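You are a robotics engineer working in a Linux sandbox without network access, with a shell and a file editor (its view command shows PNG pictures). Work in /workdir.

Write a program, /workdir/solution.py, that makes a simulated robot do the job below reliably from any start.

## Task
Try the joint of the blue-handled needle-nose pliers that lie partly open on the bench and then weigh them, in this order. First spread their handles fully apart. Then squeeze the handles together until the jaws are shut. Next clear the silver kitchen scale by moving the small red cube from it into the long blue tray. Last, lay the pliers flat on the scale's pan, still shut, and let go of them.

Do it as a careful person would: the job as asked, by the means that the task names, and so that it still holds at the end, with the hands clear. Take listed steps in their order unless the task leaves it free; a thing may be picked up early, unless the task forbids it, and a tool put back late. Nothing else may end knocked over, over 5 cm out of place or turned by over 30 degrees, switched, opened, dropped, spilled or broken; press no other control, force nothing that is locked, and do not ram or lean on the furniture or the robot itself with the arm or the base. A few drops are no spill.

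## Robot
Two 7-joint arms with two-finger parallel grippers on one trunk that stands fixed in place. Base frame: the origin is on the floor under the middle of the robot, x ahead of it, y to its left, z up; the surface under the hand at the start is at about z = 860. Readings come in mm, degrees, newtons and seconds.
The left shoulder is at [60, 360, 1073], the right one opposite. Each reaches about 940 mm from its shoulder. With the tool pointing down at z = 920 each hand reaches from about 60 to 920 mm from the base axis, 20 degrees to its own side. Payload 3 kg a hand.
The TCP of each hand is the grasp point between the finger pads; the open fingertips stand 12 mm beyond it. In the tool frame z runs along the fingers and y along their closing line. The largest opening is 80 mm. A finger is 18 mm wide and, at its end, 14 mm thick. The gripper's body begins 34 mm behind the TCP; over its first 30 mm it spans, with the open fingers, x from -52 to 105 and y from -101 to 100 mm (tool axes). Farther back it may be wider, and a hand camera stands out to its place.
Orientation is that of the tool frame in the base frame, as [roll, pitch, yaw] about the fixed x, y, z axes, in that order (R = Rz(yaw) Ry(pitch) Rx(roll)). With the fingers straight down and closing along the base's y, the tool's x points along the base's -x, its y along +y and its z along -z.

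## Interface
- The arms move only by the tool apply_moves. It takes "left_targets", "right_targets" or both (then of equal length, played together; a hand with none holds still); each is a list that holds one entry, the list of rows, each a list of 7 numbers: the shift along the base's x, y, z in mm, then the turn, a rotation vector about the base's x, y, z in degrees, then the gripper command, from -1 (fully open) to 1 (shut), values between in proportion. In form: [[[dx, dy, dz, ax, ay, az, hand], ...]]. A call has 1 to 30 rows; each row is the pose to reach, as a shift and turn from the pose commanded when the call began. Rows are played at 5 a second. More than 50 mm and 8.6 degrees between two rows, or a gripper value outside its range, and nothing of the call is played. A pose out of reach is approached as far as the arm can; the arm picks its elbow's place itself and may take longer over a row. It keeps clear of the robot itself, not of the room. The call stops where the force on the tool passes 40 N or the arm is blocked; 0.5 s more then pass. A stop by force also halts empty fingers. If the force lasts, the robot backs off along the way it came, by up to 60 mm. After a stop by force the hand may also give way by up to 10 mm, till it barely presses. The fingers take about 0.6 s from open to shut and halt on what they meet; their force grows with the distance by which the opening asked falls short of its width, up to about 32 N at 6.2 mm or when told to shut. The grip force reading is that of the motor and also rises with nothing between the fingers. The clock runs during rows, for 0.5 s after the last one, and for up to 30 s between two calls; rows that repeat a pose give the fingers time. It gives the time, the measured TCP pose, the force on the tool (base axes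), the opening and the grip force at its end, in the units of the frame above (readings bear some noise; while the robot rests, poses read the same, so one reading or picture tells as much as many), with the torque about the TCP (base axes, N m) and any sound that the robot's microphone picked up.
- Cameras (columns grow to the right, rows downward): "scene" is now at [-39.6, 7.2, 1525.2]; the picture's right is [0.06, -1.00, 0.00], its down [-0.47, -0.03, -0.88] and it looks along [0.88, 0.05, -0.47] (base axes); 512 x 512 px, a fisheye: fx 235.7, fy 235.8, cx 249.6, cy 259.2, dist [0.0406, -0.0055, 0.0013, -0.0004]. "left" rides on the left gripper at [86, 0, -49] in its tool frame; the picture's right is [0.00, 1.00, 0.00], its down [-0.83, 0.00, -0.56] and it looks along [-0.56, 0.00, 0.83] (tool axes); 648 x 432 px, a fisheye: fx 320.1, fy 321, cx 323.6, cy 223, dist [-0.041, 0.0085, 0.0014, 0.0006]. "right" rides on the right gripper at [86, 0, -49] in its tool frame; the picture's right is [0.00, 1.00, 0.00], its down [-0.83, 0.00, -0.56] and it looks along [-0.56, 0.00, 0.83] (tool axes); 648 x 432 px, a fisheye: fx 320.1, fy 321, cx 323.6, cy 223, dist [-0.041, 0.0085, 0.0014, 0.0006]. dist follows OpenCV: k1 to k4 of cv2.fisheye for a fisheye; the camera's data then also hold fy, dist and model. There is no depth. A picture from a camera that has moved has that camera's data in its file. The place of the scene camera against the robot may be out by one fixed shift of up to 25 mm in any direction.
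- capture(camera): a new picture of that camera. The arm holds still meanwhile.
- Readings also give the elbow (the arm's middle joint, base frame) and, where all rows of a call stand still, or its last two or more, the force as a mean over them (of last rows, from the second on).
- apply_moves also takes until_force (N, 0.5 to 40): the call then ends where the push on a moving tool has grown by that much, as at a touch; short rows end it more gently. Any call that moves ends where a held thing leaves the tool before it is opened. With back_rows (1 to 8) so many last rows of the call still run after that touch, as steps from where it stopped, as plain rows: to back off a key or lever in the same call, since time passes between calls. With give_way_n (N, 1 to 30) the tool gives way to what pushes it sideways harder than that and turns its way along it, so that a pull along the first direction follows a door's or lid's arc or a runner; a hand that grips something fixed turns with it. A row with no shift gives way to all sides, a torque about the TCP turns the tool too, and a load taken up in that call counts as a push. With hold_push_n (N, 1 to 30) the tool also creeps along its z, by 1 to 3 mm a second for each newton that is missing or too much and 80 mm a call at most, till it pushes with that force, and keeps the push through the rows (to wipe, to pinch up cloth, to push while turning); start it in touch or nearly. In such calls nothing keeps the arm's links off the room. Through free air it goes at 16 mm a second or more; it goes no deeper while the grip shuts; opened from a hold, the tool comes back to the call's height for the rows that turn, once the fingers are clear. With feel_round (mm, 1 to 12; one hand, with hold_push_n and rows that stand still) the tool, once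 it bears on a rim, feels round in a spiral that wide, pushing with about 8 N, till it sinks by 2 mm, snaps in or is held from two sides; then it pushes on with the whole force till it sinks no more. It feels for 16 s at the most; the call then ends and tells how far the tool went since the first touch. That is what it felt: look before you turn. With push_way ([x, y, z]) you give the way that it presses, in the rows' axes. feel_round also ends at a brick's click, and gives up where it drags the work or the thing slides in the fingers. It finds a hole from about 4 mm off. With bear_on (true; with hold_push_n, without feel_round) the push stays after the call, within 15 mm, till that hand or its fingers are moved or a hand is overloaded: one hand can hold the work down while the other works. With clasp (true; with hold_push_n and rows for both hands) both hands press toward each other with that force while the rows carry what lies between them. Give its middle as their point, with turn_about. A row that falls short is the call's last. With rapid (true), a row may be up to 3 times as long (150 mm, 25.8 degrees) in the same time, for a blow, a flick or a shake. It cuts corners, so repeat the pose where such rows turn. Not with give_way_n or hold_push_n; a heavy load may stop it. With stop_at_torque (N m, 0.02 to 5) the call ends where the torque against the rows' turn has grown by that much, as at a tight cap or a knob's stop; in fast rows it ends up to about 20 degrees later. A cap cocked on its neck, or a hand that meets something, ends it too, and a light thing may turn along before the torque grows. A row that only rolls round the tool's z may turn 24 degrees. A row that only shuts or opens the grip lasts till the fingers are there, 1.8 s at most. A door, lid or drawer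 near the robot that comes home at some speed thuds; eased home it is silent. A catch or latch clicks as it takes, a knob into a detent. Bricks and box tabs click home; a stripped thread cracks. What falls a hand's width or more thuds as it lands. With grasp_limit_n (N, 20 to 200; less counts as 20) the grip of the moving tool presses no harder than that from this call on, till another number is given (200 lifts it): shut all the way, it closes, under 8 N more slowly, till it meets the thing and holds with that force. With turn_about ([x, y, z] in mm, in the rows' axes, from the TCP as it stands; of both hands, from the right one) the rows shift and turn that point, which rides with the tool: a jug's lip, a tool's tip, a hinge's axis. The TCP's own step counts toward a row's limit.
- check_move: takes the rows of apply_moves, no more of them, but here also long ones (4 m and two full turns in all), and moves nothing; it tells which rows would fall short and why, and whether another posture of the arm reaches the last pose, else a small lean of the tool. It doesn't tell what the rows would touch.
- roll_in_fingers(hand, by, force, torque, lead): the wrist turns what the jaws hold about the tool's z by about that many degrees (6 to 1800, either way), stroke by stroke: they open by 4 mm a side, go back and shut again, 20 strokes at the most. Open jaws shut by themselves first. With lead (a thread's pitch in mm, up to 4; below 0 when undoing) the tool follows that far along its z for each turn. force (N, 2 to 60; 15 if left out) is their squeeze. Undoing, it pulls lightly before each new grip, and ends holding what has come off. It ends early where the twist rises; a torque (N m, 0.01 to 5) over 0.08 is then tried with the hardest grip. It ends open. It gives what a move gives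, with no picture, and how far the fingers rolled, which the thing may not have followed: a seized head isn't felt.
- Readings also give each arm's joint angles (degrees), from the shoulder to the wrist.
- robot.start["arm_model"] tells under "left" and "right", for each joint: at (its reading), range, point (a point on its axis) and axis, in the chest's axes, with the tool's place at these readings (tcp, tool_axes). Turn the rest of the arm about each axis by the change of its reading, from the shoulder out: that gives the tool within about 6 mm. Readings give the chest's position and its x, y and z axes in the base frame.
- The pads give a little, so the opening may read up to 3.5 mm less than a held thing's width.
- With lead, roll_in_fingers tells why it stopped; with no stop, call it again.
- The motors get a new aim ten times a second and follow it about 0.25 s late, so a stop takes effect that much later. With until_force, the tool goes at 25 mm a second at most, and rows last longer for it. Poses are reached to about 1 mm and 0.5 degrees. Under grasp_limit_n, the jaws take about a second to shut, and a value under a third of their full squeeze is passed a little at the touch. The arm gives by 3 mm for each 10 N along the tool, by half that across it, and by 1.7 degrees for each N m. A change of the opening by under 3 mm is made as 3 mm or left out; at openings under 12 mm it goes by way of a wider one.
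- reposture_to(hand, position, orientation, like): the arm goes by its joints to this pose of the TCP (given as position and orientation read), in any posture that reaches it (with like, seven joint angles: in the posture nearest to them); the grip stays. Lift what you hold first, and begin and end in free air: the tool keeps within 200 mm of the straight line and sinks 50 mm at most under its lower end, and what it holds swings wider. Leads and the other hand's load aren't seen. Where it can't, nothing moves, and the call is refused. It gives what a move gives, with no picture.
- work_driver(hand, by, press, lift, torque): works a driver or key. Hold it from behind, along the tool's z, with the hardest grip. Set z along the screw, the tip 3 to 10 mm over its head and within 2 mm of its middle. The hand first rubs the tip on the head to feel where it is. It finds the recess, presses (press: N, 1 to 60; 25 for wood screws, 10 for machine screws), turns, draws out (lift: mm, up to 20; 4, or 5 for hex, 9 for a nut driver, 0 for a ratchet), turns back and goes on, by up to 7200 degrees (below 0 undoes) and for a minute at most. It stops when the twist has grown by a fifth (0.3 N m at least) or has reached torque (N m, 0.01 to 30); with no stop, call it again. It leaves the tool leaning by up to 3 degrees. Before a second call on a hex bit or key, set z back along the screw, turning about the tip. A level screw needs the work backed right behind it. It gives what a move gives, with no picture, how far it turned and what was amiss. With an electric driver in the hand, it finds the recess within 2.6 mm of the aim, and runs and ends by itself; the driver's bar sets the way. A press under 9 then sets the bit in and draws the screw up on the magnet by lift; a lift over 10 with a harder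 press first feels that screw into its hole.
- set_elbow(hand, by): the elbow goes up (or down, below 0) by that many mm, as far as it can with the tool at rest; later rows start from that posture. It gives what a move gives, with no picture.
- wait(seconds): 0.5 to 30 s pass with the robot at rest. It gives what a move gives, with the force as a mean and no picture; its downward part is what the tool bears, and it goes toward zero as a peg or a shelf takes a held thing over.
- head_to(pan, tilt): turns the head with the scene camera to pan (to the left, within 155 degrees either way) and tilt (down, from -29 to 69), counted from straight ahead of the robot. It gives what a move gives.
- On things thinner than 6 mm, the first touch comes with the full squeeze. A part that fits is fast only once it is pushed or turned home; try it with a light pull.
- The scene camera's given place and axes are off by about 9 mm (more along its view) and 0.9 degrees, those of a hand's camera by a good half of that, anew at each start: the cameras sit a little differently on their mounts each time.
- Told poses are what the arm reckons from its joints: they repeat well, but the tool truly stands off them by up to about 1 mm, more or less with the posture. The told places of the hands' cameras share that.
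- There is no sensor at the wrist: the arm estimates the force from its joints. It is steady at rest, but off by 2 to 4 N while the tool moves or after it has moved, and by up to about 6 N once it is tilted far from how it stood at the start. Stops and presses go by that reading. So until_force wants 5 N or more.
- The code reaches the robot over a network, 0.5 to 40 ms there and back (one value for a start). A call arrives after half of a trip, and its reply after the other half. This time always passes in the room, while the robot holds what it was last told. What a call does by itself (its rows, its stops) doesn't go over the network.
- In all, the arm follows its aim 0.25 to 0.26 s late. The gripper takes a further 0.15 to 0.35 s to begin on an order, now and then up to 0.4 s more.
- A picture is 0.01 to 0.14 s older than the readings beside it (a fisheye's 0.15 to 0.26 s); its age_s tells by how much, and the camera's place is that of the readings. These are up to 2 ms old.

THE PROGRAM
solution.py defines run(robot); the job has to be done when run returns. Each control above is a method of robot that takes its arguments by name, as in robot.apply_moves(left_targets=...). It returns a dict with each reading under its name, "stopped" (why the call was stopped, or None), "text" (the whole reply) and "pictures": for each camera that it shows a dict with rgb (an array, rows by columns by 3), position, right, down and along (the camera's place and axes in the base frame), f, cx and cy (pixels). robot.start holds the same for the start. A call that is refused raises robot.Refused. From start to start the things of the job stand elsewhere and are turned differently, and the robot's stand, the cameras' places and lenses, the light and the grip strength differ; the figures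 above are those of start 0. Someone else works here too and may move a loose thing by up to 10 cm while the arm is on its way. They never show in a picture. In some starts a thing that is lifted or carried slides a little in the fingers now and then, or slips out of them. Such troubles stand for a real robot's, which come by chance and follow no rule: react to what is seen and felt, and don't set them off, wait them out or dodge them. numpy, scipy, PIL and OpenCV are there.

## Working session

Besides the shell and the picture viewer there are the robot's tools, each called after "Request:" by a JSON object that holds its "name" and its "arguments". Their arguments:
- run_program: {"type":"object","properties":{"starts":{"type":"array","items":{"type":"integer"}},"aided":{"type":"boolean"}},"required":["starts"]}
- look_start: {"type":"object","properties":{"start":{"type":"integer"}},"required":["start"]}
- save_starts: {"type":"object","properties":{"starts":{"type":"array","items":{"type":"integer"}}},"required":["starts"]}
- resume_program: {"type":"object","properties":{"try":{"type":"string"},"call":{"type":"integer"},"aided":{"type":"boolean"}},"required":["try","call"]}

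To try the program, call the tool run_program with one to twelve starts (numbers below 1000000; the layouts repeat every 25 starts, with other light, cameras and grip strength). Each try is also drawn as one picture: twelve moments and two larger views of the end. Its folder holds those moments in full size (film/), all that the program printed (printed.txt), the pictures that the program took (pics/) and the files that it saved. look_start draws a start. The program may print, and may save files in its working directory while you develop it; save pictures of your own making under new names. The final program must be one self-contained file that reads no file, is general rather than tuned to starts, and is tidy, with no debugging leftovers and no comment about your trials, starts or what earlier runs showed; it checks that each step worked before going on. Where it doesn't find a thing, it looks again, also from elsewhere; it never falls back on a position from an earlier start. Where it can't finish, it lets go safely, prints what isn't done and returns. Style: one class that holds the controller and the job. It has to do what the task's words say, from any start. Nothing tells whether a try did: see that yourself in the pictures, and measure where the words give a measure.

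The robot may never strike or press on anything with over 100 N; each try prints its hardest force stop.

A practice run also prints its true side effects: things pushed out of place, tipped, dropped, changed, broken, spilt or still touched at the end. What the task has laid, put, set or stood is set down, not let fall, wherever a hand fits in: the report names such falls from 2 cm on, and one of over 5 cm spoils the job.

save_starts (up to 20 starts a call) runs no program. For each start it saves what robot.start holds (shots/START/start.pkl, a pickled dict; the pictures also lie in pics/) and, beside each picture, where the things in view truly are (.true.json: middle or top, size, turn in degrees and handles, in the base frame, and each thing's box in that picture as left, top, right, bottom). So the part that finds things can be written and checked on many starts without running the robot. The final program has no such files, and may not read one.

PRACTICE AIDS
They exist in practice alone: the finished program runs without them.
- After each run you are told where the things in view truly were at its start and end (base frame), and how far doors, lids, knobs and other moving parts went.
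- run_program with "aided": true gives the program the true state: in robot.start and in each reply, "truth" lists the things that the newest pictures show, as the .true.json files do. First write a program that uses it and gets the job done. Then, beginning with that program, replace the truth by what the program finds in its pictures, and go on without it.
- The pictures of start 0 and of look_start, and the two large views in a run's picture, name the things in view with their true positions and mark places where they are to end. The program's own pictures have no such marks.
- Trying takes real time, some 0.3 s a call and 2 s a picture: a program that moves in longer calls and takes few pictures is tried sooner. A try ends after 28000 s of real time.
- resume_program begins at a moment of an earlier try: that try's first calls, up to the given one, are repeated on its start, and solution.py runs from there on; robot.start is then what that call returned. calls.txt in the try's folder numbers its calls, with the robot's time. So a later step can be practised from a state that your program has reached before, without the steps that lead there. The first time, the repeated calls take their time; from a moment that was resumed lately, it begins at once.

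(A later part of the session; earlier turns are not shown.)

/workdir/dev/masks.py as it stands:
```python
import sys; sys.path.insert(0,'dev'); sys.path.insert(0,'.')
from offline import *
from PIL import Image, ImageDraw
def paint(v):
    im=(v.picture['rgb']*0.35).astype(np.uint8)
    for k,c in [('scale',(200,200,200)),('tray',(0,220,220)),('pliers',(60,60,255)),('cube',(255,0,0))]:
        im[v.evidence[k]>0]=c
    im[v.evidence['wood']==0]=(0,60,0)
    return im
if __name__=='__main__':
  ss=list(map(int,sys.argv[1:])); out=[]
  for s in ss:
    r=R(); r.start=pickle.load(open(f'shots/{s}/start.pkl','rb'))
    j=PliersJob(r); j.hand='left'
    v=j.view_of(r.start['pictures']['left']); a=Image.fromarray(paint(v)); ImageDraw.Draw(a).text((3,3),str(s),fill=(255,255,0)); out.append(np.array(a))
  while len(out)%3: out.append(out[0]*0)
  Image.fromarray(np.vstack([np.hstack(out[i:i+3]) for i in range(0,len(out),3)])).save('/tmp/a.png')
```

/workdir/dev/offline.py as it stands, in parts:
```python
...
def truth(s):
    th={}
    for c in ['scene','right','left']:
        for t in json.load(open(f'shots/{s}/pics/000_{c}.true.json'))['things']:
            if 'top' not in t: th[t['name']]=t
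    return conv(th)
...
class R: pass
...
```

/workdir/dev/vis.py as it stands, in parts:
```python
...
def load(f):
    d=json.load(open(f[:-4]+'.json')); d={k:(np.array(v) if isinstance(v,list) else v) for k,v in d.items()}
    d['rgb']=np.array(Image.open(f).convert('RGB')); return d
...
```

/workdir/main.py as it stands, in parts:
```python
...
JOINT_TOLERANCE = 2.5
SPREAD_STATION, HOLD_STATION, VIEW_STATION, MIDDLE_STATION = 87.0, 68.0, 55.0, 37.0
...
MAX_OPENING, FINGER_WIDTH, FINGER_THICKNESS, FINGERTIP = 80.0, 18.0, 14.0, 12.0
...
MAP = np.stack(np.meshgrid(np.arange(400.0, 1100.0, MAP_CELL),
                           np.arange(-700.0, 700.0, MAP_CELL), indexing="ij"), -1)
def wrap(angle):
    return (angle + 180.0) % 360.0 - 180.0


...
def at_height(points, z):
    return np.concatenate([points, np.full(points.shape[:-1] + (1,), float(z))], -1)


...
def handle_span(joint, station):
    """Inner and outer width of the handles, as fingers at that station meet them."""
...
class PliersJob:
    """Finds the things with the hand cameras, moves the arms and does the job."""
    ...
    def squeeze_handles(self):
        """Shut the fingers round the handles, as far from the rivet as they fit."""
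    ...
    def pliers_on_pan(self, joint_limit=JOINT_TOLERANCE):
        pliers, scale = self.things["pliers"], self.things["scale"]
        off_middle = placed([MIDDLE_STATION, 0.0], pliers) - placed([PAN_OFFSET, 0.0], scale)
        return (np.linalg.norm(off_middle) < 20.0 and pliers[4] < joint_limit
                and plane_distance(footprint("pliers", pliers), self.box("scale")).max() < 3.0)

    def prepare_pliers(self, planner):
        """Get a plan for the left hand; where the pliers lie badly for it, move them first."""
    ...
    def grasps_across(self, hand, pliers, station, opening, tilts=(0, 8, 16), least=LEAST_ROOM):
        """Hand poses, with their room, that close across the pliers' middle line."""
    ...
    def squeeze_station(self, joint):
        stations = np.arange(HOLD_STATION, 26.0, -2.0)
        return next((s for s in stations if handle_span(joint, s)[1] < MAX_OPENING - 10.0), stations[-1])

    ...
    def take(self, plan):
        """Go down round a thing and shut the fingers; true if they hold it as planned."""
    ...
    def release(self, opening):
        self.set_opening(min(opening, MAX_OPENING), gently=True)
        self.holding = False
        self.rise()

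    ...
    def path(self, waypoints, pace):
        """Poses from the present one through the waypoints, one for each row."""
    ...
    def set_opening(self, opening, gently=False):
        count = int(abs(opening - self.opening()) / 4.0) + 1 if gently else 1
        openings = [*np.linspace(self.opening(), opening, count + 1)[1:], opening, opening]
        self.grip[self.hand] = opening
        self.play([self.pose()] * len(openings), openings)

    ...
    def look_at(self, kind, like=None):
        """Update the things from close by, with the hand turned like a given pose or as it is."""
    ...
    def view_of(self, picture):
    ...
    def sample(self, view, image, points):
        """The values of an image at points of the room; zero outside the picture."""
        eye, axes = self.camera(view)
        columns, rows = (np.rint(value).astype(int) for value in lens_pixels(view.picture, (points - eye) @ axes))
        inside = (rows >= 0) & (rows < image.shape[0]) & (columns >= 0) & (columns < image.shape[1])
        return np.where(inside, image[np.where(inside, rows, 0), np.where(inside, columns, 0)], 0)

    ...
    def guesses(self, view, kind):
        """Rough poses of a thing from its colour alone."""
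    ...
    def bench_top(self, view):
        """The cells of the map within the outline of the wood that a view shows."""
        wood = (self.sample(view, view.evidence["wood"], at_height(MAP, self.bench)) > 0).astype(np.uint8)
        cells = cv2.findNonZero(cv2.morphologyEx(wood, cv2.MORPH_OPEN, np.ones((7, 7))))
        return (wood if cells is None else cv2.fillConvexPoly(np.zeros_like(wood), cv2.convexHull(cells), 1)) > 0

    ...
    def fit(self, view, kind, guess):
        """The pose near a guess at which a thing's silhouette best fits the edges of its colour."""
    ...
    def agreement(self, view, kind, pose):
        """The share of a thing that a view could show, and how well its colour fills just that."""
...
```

```bash
cd /workdir; cut -c1-230 runs/005_start0/trace.txt | sed 's/ \+/ /g' | head -150
```

```text
 #1 t2.7 10r [449.6, -439.8, 1199.6] [-180.0, 0.0, 179.9] F[0.9, -0.5, 0.4] op79.9 gf0.1 P[ 760. 46. 860. -157.8 11.6] C[712. 270. 878. 34.]
> spread_handles []
> survey []
 #2 t5.4 10r [639.9, 0.0, 1199.5] [180.0, 0.0, 179.9] F[1.2, 0.6, 0.4] op79.9 gf0.0 P[ 760. 46. 860. -157.8 11.6] C[712. 270. 878. 34.]
 locate scale search=True -> True [691.8 229.9 860. 90.4] err [-8.2 -0.1 0. 0.4] 0.91/1.00
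 locate tray search=True -> True [ 717.3 -109.8 860. 0.2] err [-2.7 5.2 0. 0.2] 1.00/0.99
 locate pliers search=True -> True [755.7 48.8 859.5 202.9 11.5] err [-4.3 2.8 -0.5 0.7 -0.1] 1.00/1.00
 locate cube search=True -> True [705.3 268. 878. 35.2] err [-6.7 -2. 0. 1.2] 1.00/1.00
> look_at ['pliers']
 #4 t9.9 13r [702.5, 41.6, 959.7] [180.0, -0.1, 101.0] F[0.9, 0.5, 1.0] op79.9 gf0.2 P[ 760. 46. 860. -157.8 11.6] C[712. 270. 878. 34.]
 locate scale search=False -> None [691.8 229.9 860. 90.4] err [-8.2 -0.1 0. 0.4] 0.13/0.88
 locate tray search=False -> True [730.3 -95.4 860. 0.2] err [10.3 19.6 0. 0.2] 0.50/1.00
 locate pliers search=False -> True [761.6 50. 857. 202.8 11.6] err [ 1.6 4. -3. 0.6 0. ] 1.00/1.00
 locate cube search=False -> None [705.3 268. 878. 35.2] err [-6.7 -2. 0. 1.2] 0.00/0.00
> look_at ['pliers']
 #6 t14.0 17r [698.3, 21.5, 957.1] [179.8, -0.1, -148.7] F[1.7, 0.7, -0.9] op79.9 gf0.0 P[ 760. 46. 860. -157.8 11.6] C[712. 270. 878. 34.]
 locate scale search=False -> True [695.7 230. 860. 90.5] err [-4.3 -0. 0. 0.5] 0.37/0.99
 locate tray search=False -> True [ 702.9 -111.5 860. 0.5] err [-17.1 3.5 0. 0.5] 0.65/0.99
 locate pliers search=False -> True [756.9 46.3 856.8 202.9 11.6] err [-3.1 0.3 -3.2 0.7 0. ] 1.00/1.00
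 locate cube search=False -> None [705.3 268. 878. 35.2] err [-6.7 -2. 0. 1.2] 0.00/0.00
 mount True [-1.09, 3.93, -2.97, -0.17, -0.23, -0.01]
 locate scale search=False -> True [697.8 229.7 860. 90.3] err [-2.2 -0.3 0. 0.3] 0.90/1.00
 locate tray search=False -> True [ 719.1 -114. 860. 0. ] err [-0.9 1. 0. 0. ] 1.00/1.00
 locate pliers search=False -> True [760.9 46.6 859.5 202.9 12. ] err [ 0.9 0.6 -0.5 0.7 0.4] 1.00/1.00
 locate cube search=False -> True [710.3 268.7 878. 35.1] err [-1.7 -1.3 0. 1.1] 1.00/1.00
 locate scale search=False -> True [698.6 230.7 860. 89.9] err [-1.4 0.7 0. -0.1] 0.40/1.00
 locate tray search=False -> True [ 717. -114. 860. -0.5] err [-3. 1. 0. -0.5] 0.69/1.00
 locate pliers search=False -> True [760.6 46.3 860. 202.8 12.1] err [ 0.6 0.3 -0. 0.6 0.5] 1.00/1.00
 locate cube search=False -> None [710.3 268.7 878. 35.1] err [-1.7 -1.3 0. 1.1] 0.00/0.00
 plan spread_plans 0.3s cost 0.5 grasp [680.4 12.6 874. 382.8 0. 0. ] op 0 w None goal None rel None
> look_at ['pliers']
 #9 t15.6 3r [697.4, 19.2, 959.7] [-180.0, 0.3, -157.4] F[1.2, 0.8, 0.3] op79.9 gf0.0 P[ 760. 46. 860. -157.8 11.6] C[712. 270. 878. 34.]
 locate scale search=False -> True [698.1 230.7 860. 90.3] err [-1.9 0.7 0. 0.3] 0.56/1.00
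 locate tray search=False -> True [ 717.8 -113.5 860. -0.2] err [-2.2 1.5 0. -0.2] 0.72/1.00
 locate pliers search=False -> True [760.6 46.6 859.9 203. 12. ] err [ 0.6 0.6 -0.1 0.8 0.4] 1.00/1.00
 locate cube search=False -> None [710.3 268.7 878. 35.1] err [-1.7 -1.3 0. 1.1] 0.00/0.00
 plan spread_plans 0.1s cost 0.0 grasp [680.5 12.7 874. 383. 0. 0. ] op 0 w None goal None rel None
 #12 t17.2 2r [679.6, 12.9, 934.1] [-179.7, -0.1, -157.0] F[2.4, 1.1, 0.7] op0.0 gf25.4 P[ 760. 46. 860. -157.8 11.6] C[712. 270. 878. 34.]
> land []
 #13 t21.5 19r [680.5, 12.5, 872.5] [179.8, 0.1, -157.0] F[1.0, 0.6, -0.2] op0.0 gf25.2 stopped in row 19 (left hand): the force on the tool changed by as much as was asked; the commanded pose now lies on the row's line, as far 
 #14 t22.5 3r [680.4, 12.5, 872.5] [179.8, 0.1, -157.0] F[1.2, 0.2, 0.5] op0.0 gf24.8 stopped in row 3 (left hand): the force on the tool changed by as much as was asked; the commanded pose now lies on the row's line, as far alo
 #15 t23.4 2r [680.5, 12.6, 874.5] [179.8, 0.1, -157.0] F[0.8, -0.7, 0.6] op0.0 gf25.0 P[ 760. 46. 860. -157.8 11.6] C[712. 270. 878. 34.]
 #16 t25.2 3r [680.9, 12.7, 874.6] [-179.8, 0.0, -157.0] F[1.5, 1.1, 2.2] op46.8 gf0.1 P[ 756. 45. 860. -157. 30.] C[712. 270. 878. 34.]
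 #17 t26.7 3r [680.9, 12.7, 874.6] [-179.8, 0.0, -157.0] F[1.1, 0.2, 0.7] op50.4 gf0.2 P[ 755. 44. 860. -157. 30.] C[712. 270. 878. 34.]
 #18 t28.8 3r [680.9, 12.7, 874.6] [-179.8, 0.0, -157.0] F[1.2, 0.3, 0.6] op24.5 gf0.1 P[ 755. 45. 860. -157. 30.] C[712. 270. 878. 34.]
 #19 t30.9 8r [680.3, 12.9, 943.8] [-179.8, 0.0, -157.0] F[1.5, 0.6, -1.1] op24.5 gf0.0 P[ 755. 45. 860. -157. 30.] C[712. 270. 878. 34.]
> look_at ['pliers']
 #20 t32.4 2r [697.4, 19.4, 960.7] [179.7, 0.2, -157.0] F[2.2, -0.4, 0.1] op79.9 gf0.0 P[ 755. 45. 860. -157. 30.] C[712. 270. 878. 34.]
 locate scale search=False -> True [698.5 230.7 860.5 90.2] err [-1.5 0.7 0.5 0.2] 0.54/1.00
 locate tray search=False -> True [ 716.7 -112.8 860.5 -0.3] err [-3.3 2.2 0.5 -0.3] 0.71/1.00
 locate pliers search=False -> True [756.2 45.3 859.9 203.2 30.4] err [ 1.2 0.3 -0.1 0.2 0.4] 1.00/1.00
 locate cube search=False -> None [710.3 268.7 878.5 35.1] err [-1.7 -1.3 0.5 1.1] 0.00/0.00
< spread_handles True
> squeeze_handles []
 plan squeeze_plans 0.1s cost 0.0 grasp [730.4 34.3 874.5 383.2 0. 0. ] op 80 w 41.63164168972283 goal None rel None
> look_at ['pliers']
 #23 t33.5 2r [692.0, 17.8, 960.3] [-179.8, 0.0, -157.0] F[0.9, 0.0, 0.1] op79.9 gf0.0 P[ 755. 45. 860. -157. 30.] C[712. 270. 878. 34.]
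 locate scale search=False -> True [698.3 230.7 860.5 90.5] err [-1.7 0.7 0.5 0.5] 0.53/1.00
 locate tray search=False -> True [ 716.5 -112.8 860.5 -0.1] err [-3.5 2.2 0.5 -0.1] 0.72/1.00
 locate pliers search=False -> True [756.4 45.2 859.7 203.2 30.4] err [ 1.4 0.2 -0.3 0.2 0.4] 1.00/1.00
 locate cube search=False -> None [710.3 268.7 878.5 35.1] err [-1.7 -1.3 0.5 1.1] 0.00/0.00
 plan squeeze_plans 0.1s cost 0.0 grasp [730.6 34.2 874.5 383.2 0. 0. ] op 80 w 41.63164168972283 goal None rel None
> take []
 #26 t34.8 3r [730.4, 35.0, 933.7] [-180.0, -0.2, -156.7] F[1.3, 0.3, 0.1] op79.9 gf0.0 P[ 755. 45. 860. -157. 30.] C[712. 270. 878. 34.]
 #27 t38.5 16r [730.5, 34.0, 874.9] [-179.9, -0.1, -156.7] F[1.2, 0.1, 0.2] op79.9 gf0.0 P[ 755. 45. 860. -157. 30.] C[712. 270. 878. 34.]
 #28 t41.9 12r [730.6, 34.0, 875.0] [-179.9, -0.1, -156.7] F[1.2, 0.1, 0.2] op38.5 gf0.5 stopped in row 11 (left hand): the held thing left the tool; the commanded pose is now the measured one P[ 750. 47. 860. -151. 0.] C
 #29 t43.4 3r [730.5, 33.9, 875.1] [-179.9, -0.1, -156.7] F[1.2, 0.0, 0.5] op14.4 gf32.1 P[ 732. 35. 860. -156. -0.] C[712. 270. 878. 34.]
> release []
 #30 t48.0 19r [730.6, 34.0, 875.1] [-180.0, -0.1, -156.7] F[1.3, 0.4, 0.4] op79.9 gf0.1 P[ 732. 34. 860. -157. 0.] C[712. 270. 878. 34.]
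 #31 t50.1 8r [730.4, 34.0, 945.1] [-180.0, -0.1, -156.7] F[0.5, 1.1, -1.0] op79.9 gf0.0 P[ 732. 34. 860. -157. 0.] C[712. 270. 878. 34.]
< squeeze_handles False
> squeeze_handles []
 plan squeeze_plans 0.1s cost 0.0 grasp [730.6 34.2 874.5 383.2 0. 0. ] op 80 w 41.63164168972283 goal None rel None
> look_at ['pliers']
 #33 t51.3 3r [692.7, 17.5, 960.3] [-179.9, 0.0, -156.7] F[0.4, 0.4, -0.3] op79.9 gf0.0 P[ 732. 34. 860. -157. 0.] C[712. 270. 878. 34.]
 locate scale search=False -> True [698.6 230.7 860.5 90.1] err [-1.4 0.7 0.5 0.1] 0.52/1.00
 locate tray search=False -> True [ 718.5 -114.4 860.5 -0.3] err [-1.5 0.6 0.5 -0.3] 0.73/1.00
 locate pliers search=False -> True [732.5 34.4 860.1 203.6 0.6] err [0.5 0.4 0.1 0.6 0.6] 1.00/1.00
 locate cube search=False -> None [710.3 268.7 878.5 35.1] err [-1.7 -1.3 0.5 1.1] 0.00/0.00
 plan squeeze_plans 0.1s cost 18.3 grasp [670.2 7.2 874.5 383.6 0. 0. ] op 80 w 55.61838122008171 goal None rel None
> look_at ['pliers']
 #36 t52.4 2r [669.0, 7.2, 960.0] [-179.9, 0.0, -156.7] F[1.6, -0.3, -0.3] op79.9 gf0.0 P[ 732. 34. 860. -157. 0.] C[712. 270. 878. 34.]
 locate scale search=False -> True [698.8 230.7 860.5 90.2] err [-1.2 0.7 0.5 0.2] 0.45/1.00
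 locate tray search=False -> True [ 717.1 -113.9 860.5 -0. ] err [-2.9 1.1 0.5 -0. ] 0.74/1.00
 locate pliers search=False -> True [732.1 34.4 860.4 203.6 0.4] err [0.1 0.4 0.4 0.6 0.4] 1.00/1.00
 locate cube search=False -> None [710.3 268.7 878.5 35.1] err [-1.7 -1.3 0.5 1.1] 0.00/0.00
 plan squeeze_plans 0.1s cost 19.0 grasp [669.7 7.2 874.5 383.6 0. 0. ] op 80 w 55.61838122008171 goal None rel None
> take []
 #39 t53.4 2r [669.1, 6.6, 933.4] [-180.0, -0.1, -156.2] F[1.6, 2.3, 0.9] op79.9 gf0.0 P[ 732. 34. 860. -157. 0.] C[712. 270. 878. 34.]
 #40 t57.2 16r [670.0, 7.9, 874.9] [-180.0, -0.1, -156.7] F[1.9, 1.7, -0.7] op79.9 gf0.0 P[ 732. 34. 860. -157. 0.] C[712. 270. 878. 34.]
 #41 t59.9 9r [670.0, 7.9, 875.1] [-180.0, -0.1, -156.7] F[1.9, 1.6, -0.5] op56.2 gf17.0 P[ 732. 34. 860. -157. -0.] C[712. 270. 878. 34.]
 #42 t61.4 3r [670.0, 7.9, 875.1] [179.9, -0.1, -156.7] F[2.0, 1.6, -0.6] op55.8 gf31.3 P[ 732. 34. 860. -157. -0.] C[712. 270. 878. 34.]
> release []
 #43 t63.1 6r [670.0, 7.9, 875.1] [179.9, -0.1, -156.7] F[2.0, 1.7, -0.6] op71.6 gf0.0 P[ 732. 34. 860. -157. -0.] C[712. 270. 878. 34.]
 #44 t65.3 8r [669.8, 7.2, 945.4] [179.9, -0.1, -156.7] F[1.4, -0.1, 0.5] op71.6 gf0.0 P[ 732. 34. 860. -157. -0.] C[712. 270. 878. 34.]
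> look_at ['pliers']
 #45 t66.7 2r [668.7, 7.3, 960.0] [179.9, -0.1, -156.7] F[1.1, -1.0, -0.4] op79.6 gf0.1 P[ 732. 34. 860. -157. -0.] C[712. 270. 878. 34.]
 locate scale search=False -> True [699. 230.7 860.5 90.3] err [-1. 0.7 0.5 0.3] 0.46/1.00
 locate tray search=False -> True [ 717.4 -113.2 860.5 0. ] err [-2.6 1.8 0.5 0. ] 0.74/1.00
 locate pliers search=False -> True [732.1 35.2 860.4 203.3 0.5] err [0.1 1.2 0.4 0.3 0.5] 1.00/1.00
 locate cube search=False -> None [710.3 268.7 878.5 35.1] err [-1.7 -1.3 0.5 1.1] 0.00/0.00
< squeeze_handles True
> clear_scale []
 plan cube_plans 1.2s cost 21.6 grasp [710.3 268.7 897.5 35.1 0. 0. ] op 58 w 30.0 goal [ 687.4 -113.2 863.5 35.1] rel [ 687.4 -113.2 882.5 35.1 0. 0. ]
> look_at ['cube']
 #48 t70.0 9r [698.5, 260.4, 978.9] [-179.9, 0.2, -144.8] F[0.6, -0.4, -1.2] op79.6 gf0.1 P[ 732. 34. 860. -157. -0.] C[712. 270. 878. 34.]
 locate scale search=False -> True [697.7 229.6 860.5 90. ] err [-2.3 -0.4 0.5 0. ] 0.82/0.98
 locate tray search=False -> None [ 717.4 -113.2 860.5 0. ] err [-2.6 1.8 0.5 0. ] 0.00/0.00
 locate pliers search=False -> None [732.1 35.2 860.4 203.3 0.5] err [0.1 1.2 0.4 0.3 0.5] 0.00/1.00
 locate cube search=False -> True [711.1 268.7 878.5 34.5] err [-0.9 -1.3 0.5 0.5] 1.00/1.00
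 plan cube_plans 1.3s cost 20.9 grasp [711.1 268.7 897.5 34.5 0. 0. ] op 58 w 30.0 goal [ 687.4 -113.2 863.5 34.5] rel [ 687.4 -113.2 882.5 34.5 0. 0. ]
> transfer ['cube']
> take []
 #51 t72.3 2r [711.2, 268.6, 957.0] [179.9, -0.1, -145.3] F[1.3, -0.6, -1.2] op57.6 gf0.0 P[ 732. 34. 860. -157. -0.] C[712. 270. 878. 34.]
 #52 t76.0 16r [710.8, 269.0, 897.4] [179.9, -0.1, -145.8] F[0.5, 0.6, -0.7] op57.6 gf0.1 P[ 732. 34. 860. -157. -0.] C[712. 270. 878. 34.]
 #53 t78.8 9r [710.7, 268.9, 897.4] [-179.9, 0.3, -145.8] F[1.0, 1.0, -1.1] op29.9 gf0.5 P[ 732. 34. 860. -157. -0.] C[712. 270. 878. 34.]
 #54 t80.1 3r [710.7, 268.9, 897.4] [-179.9, 0.3, -145.8] F[1.1, 1.0, -1.0] op29.9 gf31.9 P[ 732. 34. 860. -157. -0.] C[712. 270. 878. 34.]
 #55 t86.7 30r [689.7, -65.7, 914.4] [-179.9, -0.3, -145.4] F[1.5, 0.4, 0.8] op29.9 gf31.9 P[ 732. 34. 860. -157. -0.] C[691. -65. 895. 35.]
 #56 t88.3 5r [688.3, -113.7, 915.0] [179.8, 0.0, -145.3] F[1.2, -0.6, -0.5] op29.9 gf31.2 P[ 732. 34. 860. -157. -0.] C[ 689. -113. 896. 35.]
 locate tray search=False -> True [ 723.5 -114.9 860.5 0.5] err [3.5 0.1 0.5 0.5] 0.44/0.99
 #58 t90.9 10r [688.5, -112.9, 883.4] [-179.9, 0.2, -145.9] F[2.5, -0.1, 4.2] op29.9 gf32.2 P[ 732. 34. 860. -157. -0.] C[ 689. -112. 864. 34.]
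> release []
 #59 t93.2 6r [688.5, -112.9, 883.4] [-180.0, 0.1, -145.9] F[1.2, -0.3, -0.1] op42.8 gf0.0 P[ 732. 34. 860. -157. -0.] C[ 689. -112. 864. 34.]
 #60 t95.3 8r [687.0, -112.8, 949.9] [-180.0, 0.1, -145.9] F[1.4, 0.8, -0.3] op42.8 gf0.0 P[ 732. 34. 860. -157. -0.] C[ 689. -112. 864. 34.]
> look_at ['cube']
 #61 t96.3 2r [675.8, -121.6, 964.3] [-180.0, 0.2, -145.9] F[1.2, 0.1, -0.3] op79.6 gf0.1 P[ 732. 34. 860. -157. -0.] C[ 689. -112. 864. 34.]
 locate scale search=False -> None [697.7 229.6 860.5 90. ] err [-2.3 -0.4 0.5 0. ] 0.16/1.00
 locate tray search=False -> True [ 719.5 -116. 860.5 0.1] err [-0.5 -1. 0.5 0.1] 0.74/0.98
 locate pliers search=False -> True [733.2 38.6 859.6 203.6 0.9] err [ 1.2 4.6 -0.4 0.6 0.9] 0.65/1.00
 locate cube search=False -> True [ 689.8 -112.2 863.5 33.7] err [ 0.8 -0.2 -0.5 -0.3] 1.00/0.99
< clear_scale True
> weigh_pliers []
 plan weighing_plans 0.2s cost 9.2 grasp [670.8 11.4 874.5 383.6 0. 0. ] op 80 w 55.61838122008171 goal [723.8 237.8 878.5 225. 0. ] rel [675.8 189.7 893.4 405. 0. 0. ]
> look_at ['pliers']
 #64 t98.2 5r [669.0, 10.8, 958.9] [-180.0, 0.1, -156.4] F[1.9, 0.8, 0.4] op79.6 gf0.0 P[ 732. 34. 860. -157. -0.] C[ 689. -112. 864. 34.]
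 locate scale search=False -> True [698.6 229.7 860.5 90.2] err [-1.4 -0.3 0.5 0.2] 0.52/1.00
 locate tray search=False -> True [ 717.7 -113.6 860.5 -0. ] err [-2.3 1.4 0.5 -0. ] 0.70/1.00
 locate pliers search=False -> True [732.1 34.8 860.4 203.4 0.5] err [0.1 0.8 0.4 0.4 0.5] 1.00/1.00
 locate cube search=False -> True [ 688.9 -113.1 863.5 34.6] err [-0.1 -1.1 -0.5 0.6] 1.00/1.00
 plan weighing_plans 0.2s cost 20.7 grasp [669.7 7.9 874.5 383.4 0. 0. ] op 80 w 55.61838122008171 goal [724.7 238. 878.5 225.2 0. ] rel [676.8 189.7 892.6 405.2 0. 0. ]
> transfer ['pliers']
> take []
 #67 t99.3 2r [670.4, 8.6, 934.3] [-179.9, -0.3, -156.4] F[2.2, 0.4, 0.4] op79.6 gf0.0 P[ 732. 34. 860. -157. -0.] C[ 689. -112. 864. 34.]
 #68 t103.0 16r [669.2, 7.5, 874.4] [179.7, -0.1, -156.9] F[0.2, 0.0, -0.8] op79.6 gf0.1 P[ 732. 34. 860. -157. -0.] C[ 689. -112. 864. 34.]
 #69 t105.5 8r [669.1, 7.4, 874.3] [179.9, 0.4, -156.9] F[0.0, -0.3, -0.2] op55.8 gf30.9 P[ 732. 34. 860. -157. -0.] C[ 689. -112. 864. 34.]
 #70 t106.7 3r [669.1, 7.4, 874.3] [179.9, 0.4, -156.9] F[0.0, -0.3, -0.2] op55.8 gf31.6 P[ 732. 34. 860. -157. -0.] C[ 689. -112. 864. 34.]
 #71 t111.2 20r [677.0, 190.2, 902.8] [-179.8, -0.4, -134.5] F[1.6, -0.3, -0.2] op55.8 gf31.4 P[ 725. 239. 887. -135. -0.] C[ 689. -112. 864. 34.]
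 locate scale search=False -> None [698.6 229.7 860.5 90.2] err [-1.4 -0.3 0.5 0.2] 0.18/0.98
 #73 t113.0 5r [677.6, 188.9, 891.9] [179.8, 0.0, -134.9] F[0.1, -0.9, 1.3] op55.8 gf31.1 stopped in row 5 (left hand): the force on the tool changed by as much as was asked; the commanded pose now lies on the row's line, as far
> release []
```

View /workdir/runs/005_start0/film.png

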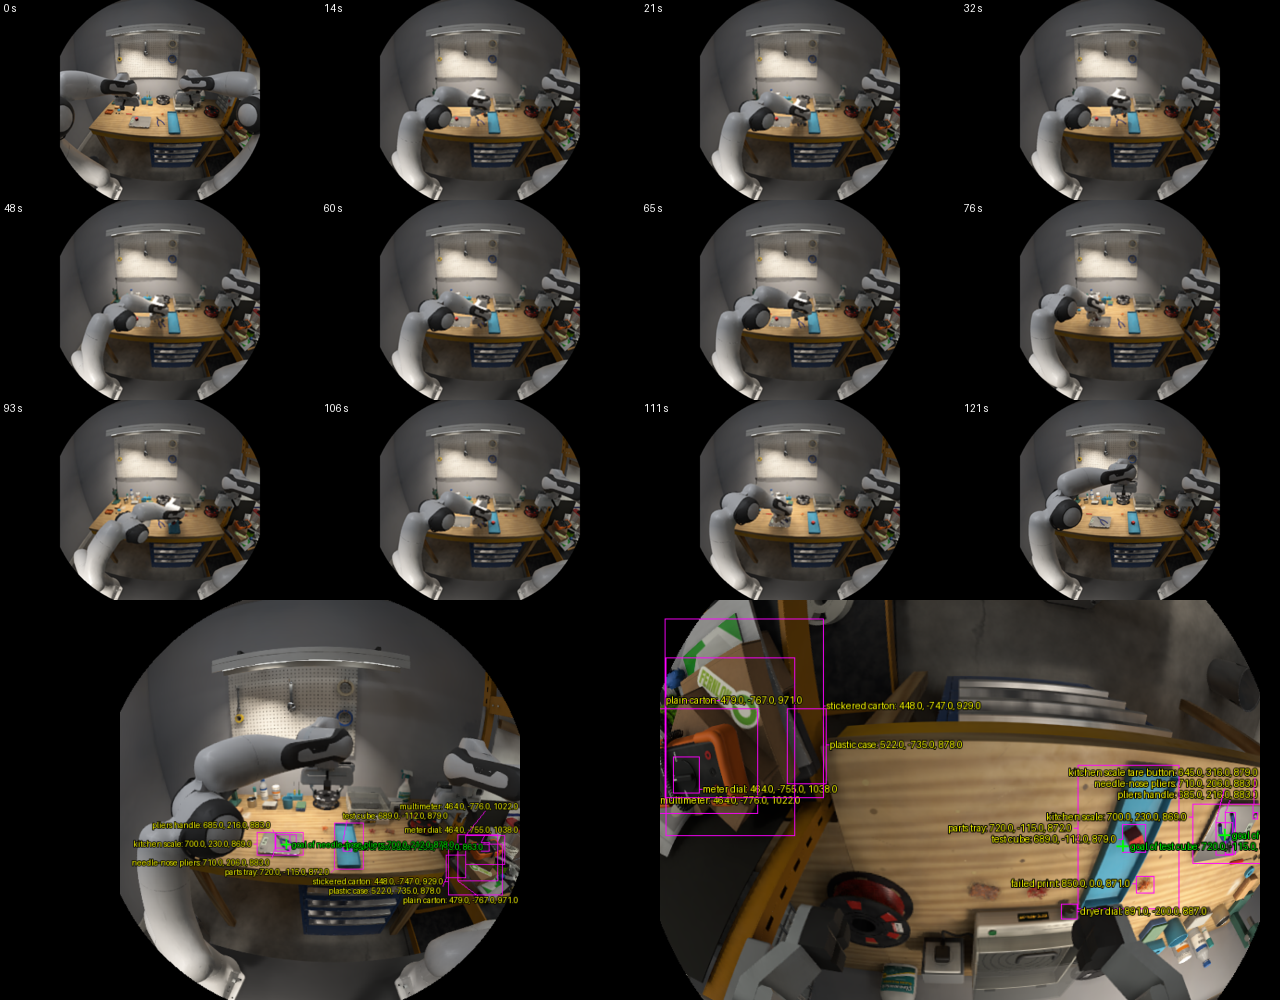

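```bash
cd /workdir; cat > dev/ed.py <<'E'
class Ed:
    def __init__(s,f='/workdir/main.py'): s.f=f; s.s=open(f).read()
    def rep(s,a,b,n=1):
        assert s.s.count(a)==n,(s.s.count(a),a)
        s.s=s.s.replace(a,b)
    def between(s,a,b,new):
        i=s.s.index(a); j=s.s.index(b,i+1); s.s=s.s[:i]+new+s.s[j:]
    def save(s):
        open(s.f,'w').write(s.s); compile(s.s,s.f,'exec')
        open('/workdir/solution.py','w').write(s.s+open('/workdir/dev/wrap.py').read())
E
python3 - <<'E'
import sys; sys.path.insert(0,'dev')
from ed import Ed
e=Ed()
e.between('    def squeeze_handles','    def clear_scale','''    def squeeze_handles(self):
        """Squeeze the handles shut where they run side by side.

        Spread handles fit between the fingers only near the rivet. A firm grip would slide off
        their slope, so there they are just pushed most of the way together.
        """
        for _ in range(2):
            plan = self.prepare_pliers(self.squeeze_plans)
            if plan is None or not self.take(plan):
                return False
            self.release(plan.width + 16.0)
            self.look_at("pliers")
            if plan.firm:
                return self.things["pliers"][4] < JOINT_TOLERANCE
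        return False

''')
e.rep('''        if not self.pliers_on_pan():
            plan''','''        if self.things["pliers"][4] > NEARLY_SHUT and not self.squeeze_handles():
            return False
        if not self.pliers_on_pan():
            plan''')
e.rep('FULLY_OPEN = 30.0','FULLY_OPEN, NEARLY_SHUT = 30.0, 6.0')
e.rep('goal=None, release=None):','goal=None, release=None, firm=True):')
e.rep('''        return SimpleNamespace(cost=cost, grasp=grasp, opening=opening, width=width, goal=goal, release=release)''',
'''        return SimpleNamespace(cost=cost, grasp=grasp, opening=opening, width=width, firm=firm,
                               goal=goal, release=release)''')
e.rep('''        for grasp, room in self.grasps_across(hand, pliers, station, MAX_OPENING, least=2.0):
            yield self.plan(0.0, room, grasp, MAX_OPENING, handle_span(0.0, station)[1])
''','''        firm = station == HOLD_STATION
        width = handle_span(0.0 if firm else NEARLY_SHUT, station)[1]
        for grasp, room in self.grasps_across(hand, pliers, station, MAX_OPENING, least=2.0):
            yield self.plan(0.0, room, grasp, MAX_OPENING, width, firm=firm)
''')
e.rep('''        station = self.squeeze_station(pliers[4])
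        width = handle_span(0.0, station)[1]
        boxes''','''        width = handle_span(0.0, HOLD_STATION)[1]
        boxes''')
e.rep('''        for opening in (MAX_OPENING, handle_span(pliers[4], station)[1] + 10.0):
            opening = min(opening, MAX_OPENING)
            for grasp, room in self.grasps_across(hand, pliers, station, opening''','''        for opening in (MAX_OPENING, min(handle_span(pliers[4], HOLD_STATION)[1] + 10.0, MAX_OPENING)):
            for grasp, room in self.grasps_across(hand, pliers, HOLD_STATION, opening''')
e.rep('''        self.set_opening(0.0)
        self.holding''','''        if not plan.firm:
            return True
        self.set_opening(0.0)
        self.holding''')
e.save()
E
cat > /tmp/t.py <<'E'
import sys; sys.path.insert(0,'dev'); sys.path.insert(0,'.')
from masks import *
for s in (1,):
    r=R(); r.start=pickle.load(open(f'shots/{s}/start.pkl','rb')); T=truth(s)
    j=PliersJob(r); j.hand='left'
    v=j.view_of(r.start['pictures']['left'])
    for g in j.guesses(v,'scale'):
        f=j.fit(v,'scale',g); print('   guess',g,'fit',f,j.agreement(v,'scale',f),T['scale'])
    f=j.fit(v,'scale',T['scale']); print(f,j.agreement(v,'scale',f))
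    seen=j.sample(v,v.evidence['scale'],at_height(MAP,878)).astype(int)
    Image.fromarray(np.dstack([(seen+1)*120,(seen+1)*120,j.bench_top(v)*255]).astype(np.uint8)).resize((1200,600)).save('/tmp/a.png')
E
python3 /tmp/t.py
```

```text
   guess [785. 203. 860.   0.] fit [777.8 203.5 860.   -0.2] (np.float64(0.9325396825396826), np.float64(0.6488205365402405)) [800. 180. 860.  90.]
[802.8 177.8 860.   90.1] (np.float64(0.9057539682539683), np.float64(0.903041825095057))
```

View /tmp/a.png

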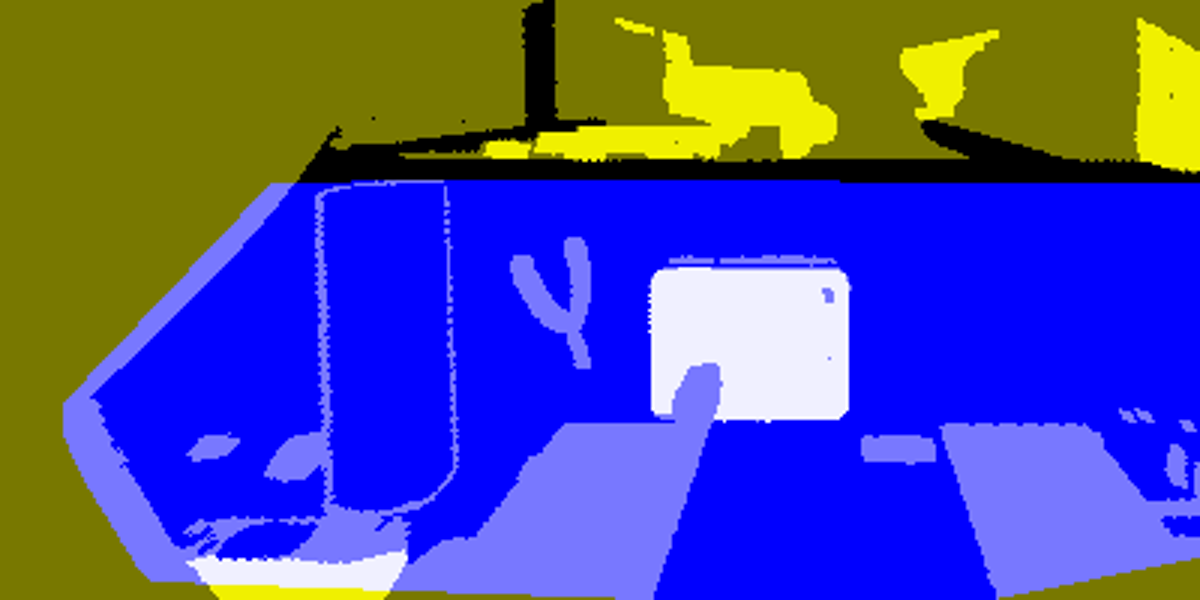

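```bash
cd /workdir; python3 - <<'E'
import sys; sys.path.insert(0,'dev')
from ed import Ed
e=Ed()
e.rep('np.abs(cells).max() + 6','np.abs(cells).max() + 9')
e.rep('rim = cv2.dilate(inside, np.ones((7, 7))) - inside','rim = cv2.dilate(inside, np.ones((15, 15))) - cv2.dilate(inside, np.ones((3, 3)))')
e.save()
E
python3 dev/offline.py | grep -c . ; python3 dev/offline.py | grep NO | cut -c1-220
```

```text
20
5 scale [-5.3 -0.8  0.   1.1] 0.81/0.99 | tray [-6.4 14.6  0.   0.6] 1.00/1.00 | pliers [ 2.8  0.5 -0.6  1.1 -0.6] 1.00/1.00 | cube NO 0.56/0.76 1.1s
```

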